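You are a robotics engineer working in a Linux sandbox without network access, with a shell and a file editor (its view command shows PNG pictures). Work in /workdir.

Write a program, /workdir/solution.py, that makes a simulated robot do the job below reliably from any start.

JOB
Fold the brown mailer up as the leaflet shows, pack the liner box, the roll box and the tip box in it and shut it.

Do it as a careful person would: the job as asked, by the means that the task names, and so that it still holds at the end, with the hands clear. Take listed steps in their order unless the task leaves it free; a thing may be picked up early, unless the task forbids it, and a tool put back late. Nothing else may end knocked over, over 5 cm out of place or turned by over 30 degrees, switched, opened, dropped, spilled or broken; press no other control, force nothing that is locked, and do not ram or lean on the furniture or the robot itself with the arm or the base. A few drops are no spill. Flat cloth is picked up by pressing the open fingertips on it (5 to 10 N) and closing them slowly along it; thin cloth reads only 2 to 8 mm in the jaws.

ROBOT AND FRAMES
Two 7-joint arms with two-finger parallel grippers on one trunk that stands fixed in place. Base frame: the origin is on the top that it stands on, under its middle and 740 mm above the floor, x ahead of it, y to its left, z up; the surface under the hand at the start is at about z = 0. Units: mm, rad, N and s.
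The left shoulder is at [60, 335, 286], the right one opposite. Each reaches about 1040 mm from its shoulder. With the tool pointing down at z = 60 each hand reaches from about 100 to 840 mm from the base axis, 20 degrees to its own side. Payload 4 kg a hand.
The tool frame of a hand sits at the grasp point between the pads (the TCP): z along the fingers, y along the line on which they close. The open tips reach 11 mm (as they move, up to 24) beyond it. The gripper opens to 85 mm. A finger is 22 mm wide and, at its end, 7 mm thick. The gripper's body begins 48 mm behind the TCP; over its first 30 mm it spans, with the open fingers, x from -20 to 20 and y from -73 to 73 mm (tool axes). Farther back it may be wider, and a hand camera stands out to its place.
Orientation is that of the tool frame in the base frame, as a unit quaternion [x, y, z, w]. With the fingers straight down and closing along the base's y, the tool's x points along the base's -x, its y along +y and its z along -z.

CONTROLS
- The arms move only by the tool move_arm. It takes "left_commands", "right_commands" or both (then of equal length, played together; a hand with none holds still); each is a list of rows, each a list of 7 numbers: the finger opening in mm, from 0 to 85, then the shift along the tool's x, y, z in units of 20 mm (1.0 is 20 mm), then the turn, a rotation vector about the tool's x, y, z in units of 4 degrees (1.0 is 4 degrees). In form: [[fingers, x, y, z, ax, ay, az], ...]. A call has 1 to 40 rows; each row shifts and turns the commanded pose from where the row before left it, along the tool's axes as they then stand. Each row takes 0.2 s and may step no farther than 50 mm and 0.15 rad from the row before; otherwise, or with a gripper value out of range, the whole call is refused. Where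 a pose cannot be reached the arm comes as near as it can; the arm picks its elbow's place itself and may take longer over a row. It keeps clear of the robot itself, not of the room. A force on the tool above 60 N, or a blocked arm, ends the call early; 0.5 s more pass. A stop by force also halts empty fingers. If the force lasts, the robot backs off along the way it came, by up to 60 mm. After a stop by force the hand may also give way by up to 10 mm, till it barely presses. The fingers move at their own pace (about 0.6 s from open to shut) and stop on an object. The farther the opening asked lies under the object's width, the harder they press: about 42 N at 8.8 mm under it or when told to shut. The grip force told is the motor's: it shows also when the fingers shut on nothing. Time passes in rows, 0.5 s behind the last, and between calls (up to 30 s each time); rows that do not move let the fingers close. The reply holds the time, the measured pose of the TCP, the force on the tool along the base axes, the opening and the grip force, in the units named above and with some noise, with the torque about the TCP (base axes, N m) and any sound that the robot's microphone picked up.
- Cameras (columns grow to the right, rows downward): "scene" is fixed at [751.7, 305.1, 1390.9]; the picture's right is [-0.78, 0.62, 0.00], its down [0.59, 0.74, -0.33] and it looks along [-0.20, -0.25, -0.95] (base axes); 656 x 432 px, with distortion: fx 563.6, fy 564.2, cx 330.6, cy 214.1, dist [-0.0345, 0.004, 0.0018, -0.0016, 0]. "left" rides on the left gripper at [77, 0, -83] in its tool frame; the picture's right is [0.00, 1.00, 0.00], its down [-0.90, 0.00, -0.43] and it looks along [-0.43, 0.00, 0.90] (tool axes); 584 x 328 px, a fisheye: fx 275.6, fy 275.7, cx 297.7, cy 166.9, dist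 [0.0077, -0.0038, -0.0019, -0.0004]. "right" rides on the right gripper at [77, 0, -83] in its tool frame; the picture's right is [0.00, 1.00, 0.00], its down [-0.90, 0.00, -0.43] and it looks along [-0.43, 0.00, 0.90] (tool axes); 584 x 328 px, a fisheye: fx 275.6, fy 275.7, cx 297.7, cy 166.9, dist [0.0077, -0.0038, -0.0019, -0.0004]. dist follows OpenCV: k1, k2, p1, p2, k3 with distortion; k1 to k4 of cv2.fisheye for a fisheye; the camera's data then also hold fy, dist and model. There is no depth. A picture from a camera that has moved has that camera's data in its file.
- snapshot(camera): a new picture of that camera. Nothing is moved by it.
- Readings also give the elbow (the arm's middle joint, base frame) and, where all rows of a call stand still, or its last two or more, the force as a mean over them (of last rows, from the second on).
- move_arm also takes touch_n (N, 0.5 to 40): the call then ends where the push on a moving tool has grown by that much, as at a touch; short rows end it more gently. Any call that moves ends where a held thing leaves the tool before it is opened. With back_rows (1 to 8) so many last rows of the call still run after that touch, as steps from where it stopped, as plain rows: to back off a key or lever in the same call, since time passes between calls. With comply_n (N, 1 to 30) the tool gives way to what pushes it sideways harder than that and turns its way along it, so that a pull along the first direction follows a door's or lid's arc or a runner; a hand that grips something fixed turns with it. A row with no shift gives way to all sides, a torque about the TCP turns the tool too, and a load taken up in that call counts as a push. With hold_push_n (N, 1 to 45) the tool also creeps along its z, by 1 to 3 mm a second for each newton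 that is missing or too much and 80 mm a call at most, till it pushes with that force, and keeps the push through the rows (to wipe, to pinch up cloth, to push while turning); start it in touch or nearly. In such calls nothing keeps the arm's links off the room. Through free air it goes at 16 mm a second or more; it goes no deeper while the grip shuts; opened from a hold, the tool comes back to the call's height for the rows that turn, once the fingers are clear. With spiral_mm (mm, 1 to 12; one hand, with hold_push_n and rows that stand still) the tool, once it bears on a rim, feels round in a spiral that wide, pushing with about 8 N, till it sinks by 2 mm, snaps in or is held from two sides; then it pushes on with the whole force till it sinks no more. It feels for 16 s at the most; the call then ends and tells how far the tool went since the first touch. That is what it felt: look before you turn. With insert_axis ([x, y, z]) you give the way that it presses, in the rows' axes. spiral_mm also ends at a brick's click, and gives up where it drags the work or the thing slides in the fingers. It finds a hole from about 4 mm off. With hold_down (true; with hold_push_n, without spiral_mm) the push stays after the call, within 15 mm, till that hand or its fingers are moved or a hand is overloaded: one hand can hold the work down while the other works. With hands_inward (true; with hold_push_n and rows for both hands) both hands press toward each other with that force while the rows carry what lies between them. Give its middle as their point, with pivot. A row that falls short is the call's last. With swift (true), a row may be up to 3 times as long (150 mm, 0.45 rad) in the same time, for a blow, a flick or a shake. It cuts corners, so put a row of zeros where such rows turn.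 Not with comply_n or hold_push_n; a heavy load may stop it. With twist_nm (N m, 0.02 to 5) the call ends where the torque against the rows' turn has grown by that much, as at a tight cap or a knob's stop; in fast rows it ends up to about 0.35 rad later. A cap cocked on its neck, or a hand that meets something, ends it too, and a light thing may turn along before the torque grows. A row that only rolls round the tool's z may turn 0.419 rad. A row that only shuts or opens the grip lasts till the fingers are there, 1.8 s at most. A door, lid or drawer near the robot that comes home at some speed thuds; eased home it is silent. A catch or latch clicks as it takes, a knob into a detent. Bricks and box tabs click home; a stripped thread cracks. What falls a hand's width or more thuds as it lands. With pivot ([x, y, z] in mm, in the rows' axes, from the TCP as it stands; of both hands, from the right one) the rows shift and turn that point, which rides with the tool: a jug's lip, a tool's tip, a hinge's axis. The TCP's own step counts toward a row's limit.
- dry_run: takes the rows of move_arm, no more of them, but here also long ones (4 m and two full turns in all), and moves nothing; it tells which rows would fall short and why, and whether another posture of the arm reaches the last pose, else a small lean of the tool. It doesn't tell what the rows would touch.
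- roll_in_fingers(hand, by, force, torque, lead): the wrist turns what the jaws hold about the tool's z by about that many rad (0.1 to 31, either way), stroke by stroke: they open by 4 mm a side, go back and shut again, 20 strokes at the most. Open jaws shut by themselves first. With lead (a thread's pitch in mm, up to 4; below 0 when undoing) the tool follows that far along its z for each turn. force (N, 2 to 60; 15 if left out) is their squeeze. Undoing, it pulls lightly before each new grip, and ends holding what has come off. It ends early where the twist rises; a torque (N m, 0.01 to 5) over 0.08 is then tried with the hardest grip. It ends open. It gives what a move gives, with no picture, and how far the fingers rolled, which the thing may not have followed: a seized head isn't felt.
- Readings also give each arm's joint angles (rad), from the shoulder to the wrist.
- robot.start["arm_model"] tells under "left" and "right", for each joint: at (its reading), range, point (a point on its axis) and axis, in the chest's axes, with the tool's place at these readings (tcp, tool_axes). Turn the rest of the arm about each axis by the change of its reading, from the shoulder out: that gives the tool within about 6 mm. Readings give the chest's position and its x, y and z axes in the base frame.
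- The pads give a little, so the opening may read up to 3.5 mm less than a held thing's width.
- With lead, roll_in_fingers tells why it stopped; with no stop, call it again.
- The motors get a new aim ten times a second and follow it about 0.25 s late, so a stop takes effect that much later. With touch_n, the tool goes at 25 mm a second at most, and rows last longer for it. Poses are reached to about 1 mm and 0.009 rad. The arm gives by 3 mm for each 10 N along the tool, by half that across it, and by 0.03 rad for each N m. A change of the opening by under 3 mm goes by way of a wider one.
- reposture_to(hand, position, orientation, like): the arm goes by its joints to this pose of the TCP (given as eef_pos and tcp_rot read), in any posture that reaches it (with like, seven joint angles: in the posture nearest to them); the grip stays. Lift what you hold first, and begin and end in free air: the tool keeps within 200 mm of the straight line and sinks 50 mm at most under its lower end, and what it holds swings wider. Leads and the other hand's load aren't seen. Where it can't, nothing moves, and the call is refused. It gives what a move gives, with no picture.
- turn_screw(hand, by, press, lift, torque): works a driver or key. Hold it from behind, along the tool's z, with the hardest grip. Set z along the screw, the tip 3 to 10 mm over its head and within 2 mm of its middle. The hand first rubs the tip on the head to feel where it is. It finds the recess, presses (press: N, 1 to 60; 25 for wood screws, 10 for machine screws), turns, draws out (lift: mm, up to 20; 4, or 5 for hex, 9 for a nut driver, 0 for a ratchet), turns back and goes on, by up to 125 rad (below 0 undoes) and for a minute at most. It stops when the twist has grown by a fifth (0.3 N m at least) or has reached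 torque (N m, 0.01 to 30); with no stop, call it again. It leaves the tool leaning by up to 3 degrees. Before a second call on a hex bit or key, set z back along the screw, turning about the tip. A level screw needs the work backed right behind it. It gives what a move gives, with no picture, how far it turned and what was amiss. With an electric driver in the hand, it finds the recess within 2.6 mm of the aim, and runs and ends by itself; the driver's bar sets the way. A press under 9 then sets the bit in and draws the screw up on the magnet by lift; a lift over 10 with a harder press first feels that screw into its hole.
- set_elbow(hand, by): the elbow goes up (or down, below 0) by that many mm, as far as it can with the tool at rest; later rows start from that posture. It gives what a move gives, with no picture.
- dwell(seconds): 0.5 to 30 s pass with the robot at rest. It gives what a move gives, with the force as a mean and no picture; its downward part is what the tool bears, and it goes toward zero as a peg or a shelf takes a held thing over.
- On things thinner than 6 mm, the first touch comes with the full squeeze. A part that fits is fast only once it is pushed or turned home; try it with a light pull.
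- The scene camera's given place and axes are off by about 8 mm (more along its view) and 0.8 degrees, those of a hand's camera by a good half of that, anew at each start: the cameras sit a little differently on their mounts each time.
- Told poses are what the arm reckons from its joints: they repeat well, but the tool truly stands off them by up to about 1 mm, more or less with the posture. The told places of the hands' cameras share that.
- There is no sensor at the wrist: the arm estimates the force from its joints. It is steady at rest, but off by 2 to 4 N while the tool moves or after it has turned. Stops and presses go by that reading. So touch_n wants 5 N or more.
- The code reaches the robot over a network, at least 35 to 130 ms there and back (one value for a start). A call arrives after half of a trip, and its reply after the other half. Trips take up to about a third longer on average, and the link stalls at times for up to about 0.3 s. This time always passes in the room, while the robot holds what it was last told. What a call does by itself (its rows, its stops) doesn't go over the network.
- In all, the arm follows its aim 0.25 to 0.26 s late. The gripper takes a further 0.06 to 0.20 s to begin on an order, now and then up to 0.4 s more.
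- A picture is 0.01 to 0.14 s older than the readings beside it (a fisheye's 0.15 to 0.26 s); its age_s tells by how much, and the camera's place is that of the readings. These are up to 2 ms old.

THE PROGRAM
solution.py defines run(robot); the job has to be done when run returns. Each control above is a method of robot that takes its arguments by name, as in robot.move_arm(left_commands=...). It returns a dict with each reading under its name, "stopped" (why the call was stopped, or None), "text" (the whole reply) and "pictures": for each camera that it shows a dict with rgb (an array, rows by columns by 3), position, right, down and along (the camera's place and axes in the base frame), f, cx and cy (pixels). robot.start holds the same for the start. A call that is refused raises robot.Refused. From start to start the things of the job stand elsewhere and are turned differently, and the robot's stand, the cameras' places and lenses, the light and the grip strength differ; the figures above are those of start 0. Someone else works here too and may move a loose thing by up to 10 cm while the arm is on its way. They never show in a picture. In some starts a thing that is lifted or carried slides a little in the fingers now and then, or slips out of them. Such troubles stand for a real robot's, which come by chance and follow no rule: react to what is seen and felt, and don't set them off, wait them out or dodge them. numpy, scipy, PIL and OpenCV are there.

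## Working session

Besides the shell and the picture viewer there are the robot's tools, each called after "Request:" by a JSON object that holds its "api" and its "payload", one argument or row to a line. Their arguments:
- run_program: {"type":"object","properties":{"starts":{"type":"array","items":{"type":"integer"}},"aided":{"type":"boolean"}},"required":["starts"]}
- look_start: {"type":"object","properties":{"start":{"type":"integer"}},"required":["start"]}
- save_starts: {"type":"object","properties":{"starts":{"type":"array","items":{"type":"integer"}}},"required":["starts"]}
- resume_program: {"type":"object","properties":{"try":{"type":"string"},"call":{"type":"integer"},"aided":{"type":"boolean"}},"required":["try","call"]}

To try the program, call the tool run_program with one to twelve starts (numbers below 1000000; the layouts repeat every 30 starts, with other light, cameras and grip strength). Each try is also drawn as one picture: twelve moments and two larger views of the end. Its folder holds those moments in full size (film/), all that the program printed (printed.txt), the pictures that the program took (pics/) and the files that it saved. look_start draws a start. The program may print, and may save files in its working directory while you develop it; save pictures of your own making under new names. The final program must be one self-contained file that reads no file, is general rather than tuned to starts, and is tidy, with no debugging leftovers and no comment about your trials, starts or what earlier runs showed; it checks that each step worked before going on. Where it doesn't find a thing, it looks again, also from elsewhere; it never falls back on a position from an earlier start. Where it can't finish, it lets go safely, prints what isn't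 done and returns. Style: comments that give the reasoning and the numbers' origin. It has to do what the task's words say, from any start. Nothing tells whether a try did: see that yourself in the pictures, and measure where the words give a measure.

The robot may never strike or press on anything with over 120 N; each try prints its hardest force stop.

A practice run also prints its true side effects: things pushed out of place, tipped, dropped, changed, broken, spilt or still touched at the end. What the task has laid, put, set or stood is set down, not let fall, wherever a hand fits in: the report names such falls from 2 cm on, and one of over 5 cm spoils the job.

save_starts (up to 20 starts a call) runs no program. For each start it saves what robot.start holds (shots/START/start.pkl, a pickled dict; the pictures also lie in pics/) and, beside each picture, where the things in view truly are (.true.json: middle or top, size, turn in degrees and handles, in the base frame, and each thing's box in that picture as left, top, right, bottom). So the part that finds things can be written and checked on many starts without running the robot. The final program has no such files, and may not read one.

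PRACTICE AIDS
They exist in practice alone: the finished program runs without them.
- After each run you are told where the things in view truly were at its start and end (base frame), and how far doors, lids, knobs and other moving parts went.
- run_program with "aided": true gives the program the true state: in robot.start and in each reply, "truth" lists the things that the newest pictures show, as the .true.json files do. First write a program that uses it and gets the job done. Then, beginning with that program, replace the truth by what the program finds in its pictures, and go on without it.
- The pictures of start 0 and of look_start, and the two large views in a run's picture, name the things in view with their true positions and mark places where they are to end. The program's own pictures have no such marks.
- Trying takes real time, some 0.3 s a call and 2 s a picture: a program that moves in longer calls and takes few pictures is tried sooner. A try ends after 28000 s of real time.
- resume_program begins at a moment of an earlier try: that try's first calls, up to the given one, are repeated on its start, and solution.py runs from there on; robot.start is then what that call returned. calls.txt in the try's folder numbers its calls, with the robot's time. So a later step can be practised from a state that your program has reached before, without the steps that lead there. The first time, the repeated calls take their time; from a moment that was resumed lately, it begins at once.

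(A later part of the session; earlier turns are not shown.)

```bash
cd /workdir && cp final_v1.py solution.py; ./sm 059 190 | grep -v "^===\|^END\|^pack \|held thing left the tool; the" | cut -c1-200
```

```text
##### 059_start101
#194 L[-93 -20 21] F[4 5 10] g10 R[97 17 9] F[0 -4 6] g10 !r sw-13 fold_side | M[2 4 y2] RIW 94 RWT 87 TEXT heard: click, click stopped in row 8 (right hand): the held thing left the tool; t
Packing the roll box: the box slipped out of the fingers
#269 !r sw-29 q1=-3.05 SET_ELBOW lift_elbow | M[1 -1 y0] TEXT right hand out of reach, approached as far as the arm can: row 1
##### 059_start102
#39 !r sw-6 q3=-3.02 SET_ELBOW lift_elbow | M[2 0 y-0] TEXT right hand out of reach, approached as far as the arm can: row 1
#202 L[-95 18 9] F[-4 -8 46] g10 R[28 -8 4] F[5 2 38] fold_side | M[-0 0 y-0] LIW 90 LWT 90 TEXT heard: click, click
#223 L[-91 -19 27] F[5 -4 -1] g10 R[99 17 9] F[0 0 11] g10 fold_side | M[3 3 y1] RIW 92 RWT 88 TEXT heard: click, click stopped in row 5 (right hand): the force on the tool passed its limit 
The right side wall: stopped in row 5 (right hand): the force on the tool passed its limit at 60 N (the readings are from after the stop); the commanded pose is now the measured one
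#260 !r sw-22 q1=-3.05 SET_ELBOW lift_elbow | M[-2 -2 y0] TEXT right hand out of reach, approached as far as the arm can: row 1
##### 059_start103
#184 L[-96 18 10] F[-7 -7 44] g10 R[29 -8 4] F[8 7 38] fold_side | M[-2 2 y-1] LIW 94 LWT 86 TEXT heard: click, click
#203 L[-93 -19 46] F[2 2 19] g10 R[97 19 10] F[7 -2 41] g10 !r sw-16 fold_side | M[2 6 y2] RIW 97 RWT 84 TEXT heard: click, click
#240 !r sw-23 q1=-2.96 SET_ELBOW lift_elbow | M[-1 1 y0] TEXT right hand out of reach, approached as far as the arm can: row 1
##### 059_start105
Turning the blank: the box slipped out of the fingers
#217 L[-91 1 34] F[5 -3 0] g19 R[27 -9 4] F[5 -4 39] !l sw71 q1=3.06 fold_side | M[-1 -1 y-0] LIW 130 LWT 34 TEXT left hand out of reach, approached as far as the arm can: row 2 (row 2: join
#218 L[-93 1 33] F[2 -3 -1] g15 R[27 -9 4] F[5 -4 39] !l sw71 q1=3.06 fold_side | M[-1 -1 y-0] LIW 128 LWT 42 TEXT left hand out of reach, approached as far as the arm can: row 1 (row 1: joi
The left side wall: a pose was out of reach
#235 L[-93 19 9] F[4 -10 42] g10 R[27 -8 4] F[7 -6 40] !l sw-15 fold_side | M[2 -1 y-0] LIW 92 LWT 89 TEXT heard: click, click
FIT 0.72 at [338.6 -8.8] -88.1 true-est M[2 -2 y0] lid -1/4 RFE 88/89 RBE 78/85 RIW 32/31
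#255 L[-92 -20 46] F[5 -3 20] g10 R[97 19 10] F[7 -9 43] g10 fold_side | M[3 0 y1] RIW 99 RWT 82 TEXT heard: click, click
FIT 0.67 at [339.4 -12.] -87.6 true-est M[-1 -1 y-0] lid -1/4
Packing the liner box: the box slipped out of the fingers
FIT 0.65 at [339.4 -13.] -87.6 true-est M[-2 -1 y-0] lid -1/4
FIT 0.72 at [338.8 -8.9] -88.0 true-est M[2 -2 y0] lid -7/-5 RLW 92/93
FIT 0.71 at [338. -10.2] -87.9 true-est M[1 -1 y-0] lid -6/-4 RLW 93/93 LLW 93/94
FIT 0.79 at [338.3 -13.6] -88.0 true-est M[-3 -1 y-0] lid -15/-7 TF 55/56 RLW 97/93 LLW 94/94
FIT 0.79 at [338. -14.1] -88.5 true-est M[-2 -1 y-1] lid 91/91 TF 90/89 RLW 97/93 LLW 94/94
##### 059_start108
#218 L[-96 17 10] F[-3 -2 43] g9 R[29 -9 4] F[5 2 40] fold_side | M[-1 -1 y-0] LIW 91 LWT 90 TEXT heard: click, click
#238 L[-93 -19 46] F[1 4 18] g10 R[96 18 9] F[2 -1 44] g10 !r sw-14 fold_side | M[1 4 y2] RIW 94 RWT 86 TEXT heard: click, click
##### 059_start109
#198 L[-91 0 35] F[3 -1 2] g21 R[28 -9 4] F[1 -10 42] !l sw72 q1=3.07 fold_side | M[-2 2 y-1] LIW 133 LWT 28 TEXT left hand out of reach, approached as far as the arm can: row 3 (row 3: join
#199 L[-93 0 34] F[1 2 0] g16 R[28 -9 4] F[0 -10 42] !l sw72 q1=3.06 fold_side | M[-2 2 y-1] LIW 129 LWT 40 TEXT left hand out of reach, approached as far as the arm can: row 1 (row 1: joint
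The left side wall: a pose was out of reach
#216 L[-95 18 9] F[-2 -7 43] g10 R[28 -8 4] F[1 -8 38] !l sw-17 fold_side | M[0 0 y-0] LIW 93 LWT 88 TEXT heard: click, click
#238 L[-92 -20 46] F[0 0 21] g10 R[97 18 9] F[3 -14 39] g10 !r sw-23 fold_side | M[3 4 y1] RIW 92 RWT 89 TEXT heard: click, click
##### 059_start69
#196 L[-95 17 9] F[-3 -8 43] g10 R[28 -9 4] F[5 -3 40] fold_side | M[0 0 y0] LIW 93 LWT 87 TEXT heard: click, click
#217 L[-93 -20 47] F[3 0 21] g10 R[97 18 10] F[2 -10 46] g10 !r sw-26 fold_side | M[2 3 y1] RIW 96 RWT 84 TEXT heard: click, click
Packing the tip box: the box slipped out of the fingers
Packing the tip box: the box slipped out of the fingers
Packing the tip box: the box slipped out of the fingers
Packing the tip box: a finger came down on the tip box
#411 R[277 -150 49] F[-1 -1 3] g76 pick | M[16 -8 y4] lid 2 TEXT stopped in row 3 (right hand): the force on the tool passed its limit at 60 N (the readings are from after the stop); the com
Packing the tip box: stopped in row 3 (right hand): the force on the tool passed its limit at 60 N (the readings are from after the stop); the commanded pose is now the measured one
#445 R[277 -153 69] F[0 -2 0] g78 pick | M[1 -1 y-1] TEXT stopped in row 3 (right hand): the force on the tool passed its limit at 60 N (the readings are from after the stop); the commanded 
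Packing the tip box: stopped in row 3 (right hand): the force on the tool passed its limit at 60 N (the readings are from after the stop); the commanded pose is now the measured one
Packing the tip box: a finger came down on the tip box
ABORT GiveUp('Packing the tip box: no success in 7 tries') 
##### 059_start85
#196 L[-96 17 9] F[-5 3 44] g10 R[28 -9 4] F[8 0 38] fold_side | M[-1 0 y-1] LIW 94 LWT 86 TEXT heard: click, click
#216 L[-93 -20 47] F[0 8 19] g10 R[97 19 10] F[6 -5 43] g10 !r sw-15 fold_side | M[2 4 y1] RIW 99 RWT 81 TEXT heard: click, click
##### 059_start90
Turning the blank: missed the liner box
#241 L[-94 17 9] F[-3 1 46] g10 R[28 -9 4] F[4 -3 40] fold_side | M[0 -0 y-0] LIW 90 LWT 90 TEXT heard: click, click
#261 L[-92 -19 46] F[2 6 21] g10 R[96 20 9] F[-4 -12 46] g10 !r sw-12 fold_side | M[1 5 y2] RIW 92 RWT 88 TEXT heard: click, click
##### 059_start91
#229 L[-93 -19 46] F[3 0 20] g10 R[97 19 9] F[-9 4 42] g10 fold_side | M[2 4 y1] RIW 96 RWT 85 TEXT heard: click, click
##### 059_start93
#200 L[-97 18 9] F[-5 -2 43] g10 R[28 -9 4] F[8 0 38] fold_side | M[-2 1 y-0] LIW 92 LWT 88 TEXT heard: click, click
#220 L[-93 -20 46] F[-1 2 21] g10 R[97 19 9] F[12 -4 44] g10 !r sw-14 fold_side | M[2 3 y1] RIW 92 RWT 88 TEXT heard: click, click
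##### 059_start95
#32 !r sw-17 SET_ELBOW lift_elbow | M[-1 -1 y-0] TEXT right hand out of reach, approached as far as the arm can: row 1
#45 !r sw-14 SET_ELBOW lift_elbow | M[-1 -1 y-0] TEXT right hand out of reach, approached as far as the arm can: row 1
#208 L[-96 17 9] F[-7 0 45] g9 R[28 -9 4] F[4 1 41] fold_side | M[-1 1 y-1] LIW 91 LWT 89 TEXT heard: click, click
#228 L[-93 -19 46] F[0 3 19] g10 R[97 18 9] F[3 -5 45] g10 !r sw-13 fold_side | M[2 6 y1] RIW 93 RWT 87 TEXT heard: click, click
Packing the liner box: the box slipped out of the fingers
```

```bash
cd /workdir && cmp solution.py final_v1.py && wc -l src/*.py && cat src/6_boxes.py
```

```text
  156 src/1_geometry.py
  117 src/2_model.py
  220 src/3_vision.py
  301 src/4_arms.py
  179 src/5_look.py
  264 src/6_boxes.py
  426 src/7_folds.py
  183 src/8_job.py
 1846 total

# ---------------------------------------------------------- handling the boxes

# Tip heights: boxes are carried just clear of each other, so that one that
# slips out falls flat and not far; only over the mailer's rim (74) higher.
CARRY, OVER_RIM, HOVER = 40, 102, 115
# Where each box goes in the mailer: x, y, the height it stands at, the camera's
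# azimuth and the hand's lean away from the nearer side wall.  The floor
# (180 x 115) has no room for all three plus the fingers, so the liner box lies across the others.
PLACES = {'roll box': (-33, 2, 3, -90, 8), 'tip box': (33, 2, 3, -90, -8), 'liner box': (0, -8, 19, 0, 0)}

# The robot's mast and its arms' feet, each with the distance from it at which a hand still fits round a box.
POSTS = ((vec(0, 0, 0), 112), (vec(60, 335, 0), 132), (vec(60, -335, 0), 132))


def leeway(points):
    """How much farther from the posts these places on the table are than a grip needs."""
    return np.min([norm(points - post) - needed for post, needed in POSTS], axis=0)


def nearest_post(point):
    return min((post for post, _ in POSTS), key=lambda post: norm(point - post))


def way_out(bench, point):
    """Places from `point` to free room before or beside the mailer, clear of its lid and wings and the robot's mast."""
    frame = bench.mailer.frame if bench.mailer.fixed else WORKPLACE
    x, y, z = frame.into(point)
    if abs(x) < 200 and y < -90:
        stops = [(x / 2, -150)]
    elif y < 50 or z > 280 or not bench.mailer.fixed:
        stops = [(np.clip(x, -245, 245), -60)]
    else:
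        stops = [(np.sign(x) * 250, min(y, 250)), (np.sign(x) * 245, -60)]
    return [frame.out((*stop, 0)) for stop in ((x, y), *stops)]


def way_to(bench, hand, point, azimuth, gap):
    """Base-frame poses that take a hand, empty or with a box, to above `point`; it turns in free room."""
    arms = bench.arms
    now = arms.aim[hand]

    def height(place):
        if hand not in arms.held:
            return HOVER
        x, y, _ = bench.mailer.frame.into(place)
        near = np.interp(max(abs(x) - 165, -y - 125), (0, 25), (1, 0)) * bool(bench.mailer.fixed)
        return CARRY + near * (OVER_RIM - CARRY)

    def leg(stops, azimuth):
        places = [place for a, b in zip(stops, stops[1:]) for place in np.linspace(a, b, 2 + int(norm(b - a) / 36))[1:]]
        return [reaching(hand, (*place[:2], height(place)), azimuth, gap)[0] for place in [stops[0], *places]]

    out, back = way_out(bench, now.tip), way_out(bench, point)[::-1]
    first, second = leg(out, attitude(now.R, hand)[1]), leg([out[-1], *back], azimuth)
    first = [pose.raised(now.p[2]) for pose in first]
    return first + arms.between(hand, first[-1], second[0]) + second[1:]


def choose_grip(frame, hands):
    """Hands and camera azimuths that take a box across its width; first those with least lean and most room for the camera."""
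    choices = []
    for hand, azimuth in itertools.product(hands, (frame.yaw, frame.yaw + 180)):
        pose, angle = reaching(hand, frame.origin, azimuth)
        camera = frame.origin + 80 * pose.R[:, 0]
        room = min(norm((camera - post)[:2]) for post, _ in POSTS)
        inward = -pose.R[1, 0] * np.sign(frame.origin[1]) * (frame.origin[0] > 300)
        cost = (2 * angle + 3 * (hand == 'left') + max(0, 150 - room) / 8 + 3 * inward
                + max(0, wrist_turn(pose, hand) - 135))
        choices.append((cost, hand, azimuth))
    return [choice[1:] for choice in sorted(choices)]


def step_aside(bench, hand):
    """Take the idle arm out to its own side, where its upper arm stands upright and leaves the table free."""
    arms = bench.arms
    pose = tip_at((145, np.sign(SHOULDER[hand][1]) * 650, 330), upright(0))
    if norm(arms.aim[hand].p - pose.p) > 20:
        corner = tip_at((400, SHOULDER[hand][1] * 1.2, 330), upright(0))
        arms.travel({hand: corner}, 314)
        arms.go(hand, pose)


def approach(bench, hand, point, azimuth, gap, onward):
    """Go above `point` if the robot can follow the way there and the poses `onward`.  Tells whether it could."""
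    arms = bench.arms
    step_aside(bench, OTHER[hand])
    if arms.tip(hand)[2] > 280:
        arms.face({hand: onward[-1]}, 0)
    way = way_to(bench, hand, point, azimuth, gap)
    if norm((arms.tip(hand) - point)[:2]) < 130 and arms.tip(hand)[2] < 150:
        way = arms.between(hand, arms.pose(hand), way[-1])
    if not arms.can_reach({hand: way[::-2][::-1] + onward}):
        return False
    arms.go(hand, *way, way[-1])
    arms.lift_elbow(hand)
    return True


def room_for(bench, name, yaw, taken, spare):
    """The Plan's cells where the box, turned so, surely lies on the table, outside `taken` and with `spare` mm of leeway."""
    points = Plan.points()
    free = Plan.cover([cv2.convexHull(np.float32([point[:2] for point in bench.footholds]))[:, 0]]) & (1 - taken)
    others = Plan.cover([box_corners(other, frame, (8, 26))[:4] for other, frame in bench.boxes.items() if other != name])
    body, with_fingers = (Plan.stamp([box_corners(name, Frame(yaw=yaw), margin)[:4]], 16) for margin in ((3, 3), (3, 8)))
    roomy = (points[..., 0] > 30) & (norm(points) > 150) & (leeway(points) > spare)
    return roomy & (cv2.erode(free, body) > 0) & (cv2.dilate(others, with_fingers) == 0)


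def draw_out(bench, name):
    """Drag a box from where no hand fits round it to the nearest free place, by a fingertip that leans away from the post."""
    arms, mailer, place = bench.arms, bench.mailer, bench.boxes[name]
    taken = cv2.dilate(Plan.cover(np.split(folded_edges(mailer.frame, mailer.angles)[0], EDGE_STARTS)), disc(5))
    free = Plan.points()[room_for(bench, name, place.yaw, taken, max(0, leeway(place.origin)) + 35)]
    if not len(free):
        raise GiveUp(f'no hand fits round the {name}, and there is no free place for it')
    goal = free[norm(free - place.origin).argmin()]
    post = nearest_post(place.origin)
    # The fingertip takes the box near its farther end.
    spot = max((place.out((side * (BOXES[name][0] / 2 - 22), 0, 0)) for side in HAND), key=lambda end: norm(end - post))
    hands = sorted(HANDS, key=lambda hand: -norm(SHOULDER[hand] - post))
    for hand, tilt, veer, twist in itertools.product(hands, (24, 34), (0, -45, 45), (90, -90, 0)):
        toward = heading(spot - post) + veer
        R = turn((-sind(toward), cosd(toward), 0), tilt) @ upright(toward + twist)
        above, beyond = (tip_over(*point[:2], BOX_HEIGHT + 10, R) for point in (spot, spot + goal - place.origin))
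        onward = [beyond.shifted(0, 0, 20), above, above.shifted(0, 0, -14), beyond.shifted(0, 0, -14)]
        spans = [norm(pose.p - WRIST * R[:, 2] - SHOULDER[hand]) for pose in onward]
        if (REACH[0] < min(spans) and max(spans) < REACH[1] and wrist_turn(above, hand) < 155
                and approach(bench, hand, goal, toward + twist, 0, onward)):
            break
    else:
        raise GiveUp(f'neither hand can reach the {name}')
    arms.go(hand, *onward[:2], step=25)
    del bench.boxes[name]
    if not arms.feel(hand, 0, 0, -17):
        raise Trouble(f'missed the {name}')
    # 2 mm deeper, the arm's give presses with some 12 N; the fingertip grips the carton better than the table does.
    pressed = arms.pose(hand).shifted(0, 0, -2)
    arms.go(hand, pressed, pressed.shifted(*(goal - place.origin)), step=8)
    arms.go(hand, onward[0], reaching(hand, (*goal[:2], HOVER), toward + twist)[0], step=25)
    bench.boxes[name] = Frame(*goal[:2], place.yaw)


def hover_over(bench, name, hands):
    """Bring an open hand above the box and look at it from there.  Gives the hand and its azimuth."""
    arms, opening = bench.arms, BOXES[name][1] + 26
    for _ in range(5):
        bench.locate([name])
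        arms.frame, expected = BASE, bench.boxes[name]
        for hand, azimuth in choose_grip(expected, hands) if leeway(expected.origin) > 0 else ():
            if approach(bench, hand, expected.origin, azimuth, opening,
                        [reaching(hand, (*expected.origin[:2], 8), azimuth, opening)[0]]):
                break
        else:
            draw_out(bench, name)
            continue
        seen = [candidate for candidate in find_box(name, arms.view(hand), bench.mailer.mounts[hand])
                if norm(candidate[1].origin - expected.origin) < 160]
        if not seen:
            del bench.boxes[name]
            continue
        misfit, bench.boxes[name] = min(seen, key=lambda candidate: candidate[0])
        found = bench.boxes[name]
        if misfit < 2.5 and norm(found.origin - expected.origin) < 25 and abs(wrap(found.yaw - expected.yaw, 180)) < 15:
            return hand, azimuth + wrap(found.yaw - azimuth, 180)
    raise Trouble(f'got no clear view of the {name}')


def grip_height(name):
    """How high above a box's foot the tips take it; higher on the liner box, as they end over the other two."""
    return 8 if name == 'liner box' else 4


def pick(bench, name, hands=HANDS):
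    """Take a box across its width.  Gives the hand and where the box stood."""
    arms, width = bench.arms, BOXES[name][1]
    hand, azimuth = hover_over(bench, name, hands)
    # From here until it is set down again, nothing is sure about the box's place.
    place = bench.boxes.pop(name)
    x, y, _ = place.origin
    R = reaching(hand, (x, y, 8), azimuth)[0].R
    # A leaning hand stays higher by as much as its lower finger dips.
    grip = tip_at((x, y, max(grip_height(name), 2.5 + 30 * abs(R[2, 1]) + 11 * abs(R[2, 0]))), R, width)
    arms.go(hand, grip.opened(width + 26).shifted(0, 0, 18))
    if arms.go(hand, grip.opened(width + 26), step=5, touch_n=10):
        raise Trouble(f'a finger came down on the {name}')
    # 6 mm under the width squeezes with some 22 N: ample, and the carton keeps its shape.
    arms.go(hand, *[grip.opened(width - 6)] * 4)
    if not width - 4 < arms.gap(hand) < width + 4:
        raise Trouble(f'missed the {name}')
    arms.held[hand] = width
    arms.go(hand, arms.pose(hand).shifted(0, 0, 30), step=15)
    return hand, place


def set_down(arms, hand, pose, play):
    """Lower the box to about where `pose` would have it, till it touches, and open the fingers by `play`.

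    Tells whether it did so: a box that touches higher up than two others would stand is kept.
    """
    if not arms.go(hand, pose.shifted(0, 0, 14), step=5, touch_n=10):
        arms.feel(hand, 0, 0, -19, newtons=5)
    elif arms.tip(hand)[2] > 55:
        return False
    width = arms.held.pop(hand)
    arms.go(hand, *[arms.pose(hand).opened(width + play)] * 3)
    return True


def put_on_table(bench, hand, name, place):
    arms, width = bench.arms, BOXES[name][1]
    arms.frame = BASE
    azimuth = choose_grip(place, (hand,))[0][1]
    arms.go(hand, *way_to(bench, hand, place.origin, azimuth, width - 6))
    R = reaching(hand, place.origin, azimuth)[0].R
    if not set_down(arms, hand, tip_at(place.out((0, 0, grip_height(name))), R, width).opened(width - 6), 14):
        raise Trouble(f'something is in the way of the {name}')
    arms.go(hand, arms.pose(hand).shifted(0, 0, HOVER))
    bench.boxes[name] = place


def parking_place(bench, name, taken):
    """A hand that reaches the box, and the nearest free place for it that is surely on the table and within that hand's reach."""
    points, origin = Plan.points(), bench.boxes[name].origin
    reach = {hand: norm(points[..., :2] - SHOULDER[hand][:2]) for hand in HANDS}
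    choices = []
    for yaw in range(0, 180, 15):
        fits = room_for(bench, name, yaw, taken, 8)
        for hand in HANDS:
            tilt = reaching(hand, origin, 0)[1]
            cost = np.where(fits & (REACH[0] < reach[hand]) & (reach[hand] < REACH[1] - 20), norm(points - origin), np.inf)
            if tilt < 16 and np.isfinite(cost.min()):
                choices.append((cost.min() + 25 * tilt, hand, Frame(*points.reshape(-1, 3)[cost.argmin(), :2], yaw)))
    if not choices:
        raise GiveUp(f'there is no free place for the {name}')
    return min(choices, key=lambda choice: choice[0])[1:]


def park(bench, name, taken):
    """Move a box out of the room that the blank will sweep."""
    hand, place = parking_place(bench, name, taken)
    pick(bench, name, (hand,))
    put_on_table(bench, hand, name, place)


def pack(bench, name):
    """Put a box in its place in the mailer."""
    arms, width = bench.arms, BOXES[name][1]
    hand, old_place = pick(bench, name)
    x, y, z, azimuth, tilt = PLACES[name]
    if azimuth == 0 and hand == 'left':
        azimuth = 180
    frame = bench.mailer.frame
    arms.go(hand, *way_to(bench, hand, frame.out((x, -60, 0)), frame.yaw + azimuth, width - 6))
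    arms.frame = frame
    pose = tip_at((x, y, z + grip_height(name)), lean(tilt, 0, azimuth), width).opened(width - 6)
    arms.go(hand, pose.raised(OVER_RIM + 12), step=20)
    if not set_down(arms, hand, pose, 6):
        arms.go(hand, arms.pose(hand).raised(OVER_RIM + 24))
        put_on_table(bench, hand, name, old_place)
        raise Trouble(f'the {name} met the rim')
    out = arms.pose(hand).shifted(*(-90 * pose.R[:, 2]))
    arms.go(hand, out, out.shifted(0, -30, 25), step=20)
```

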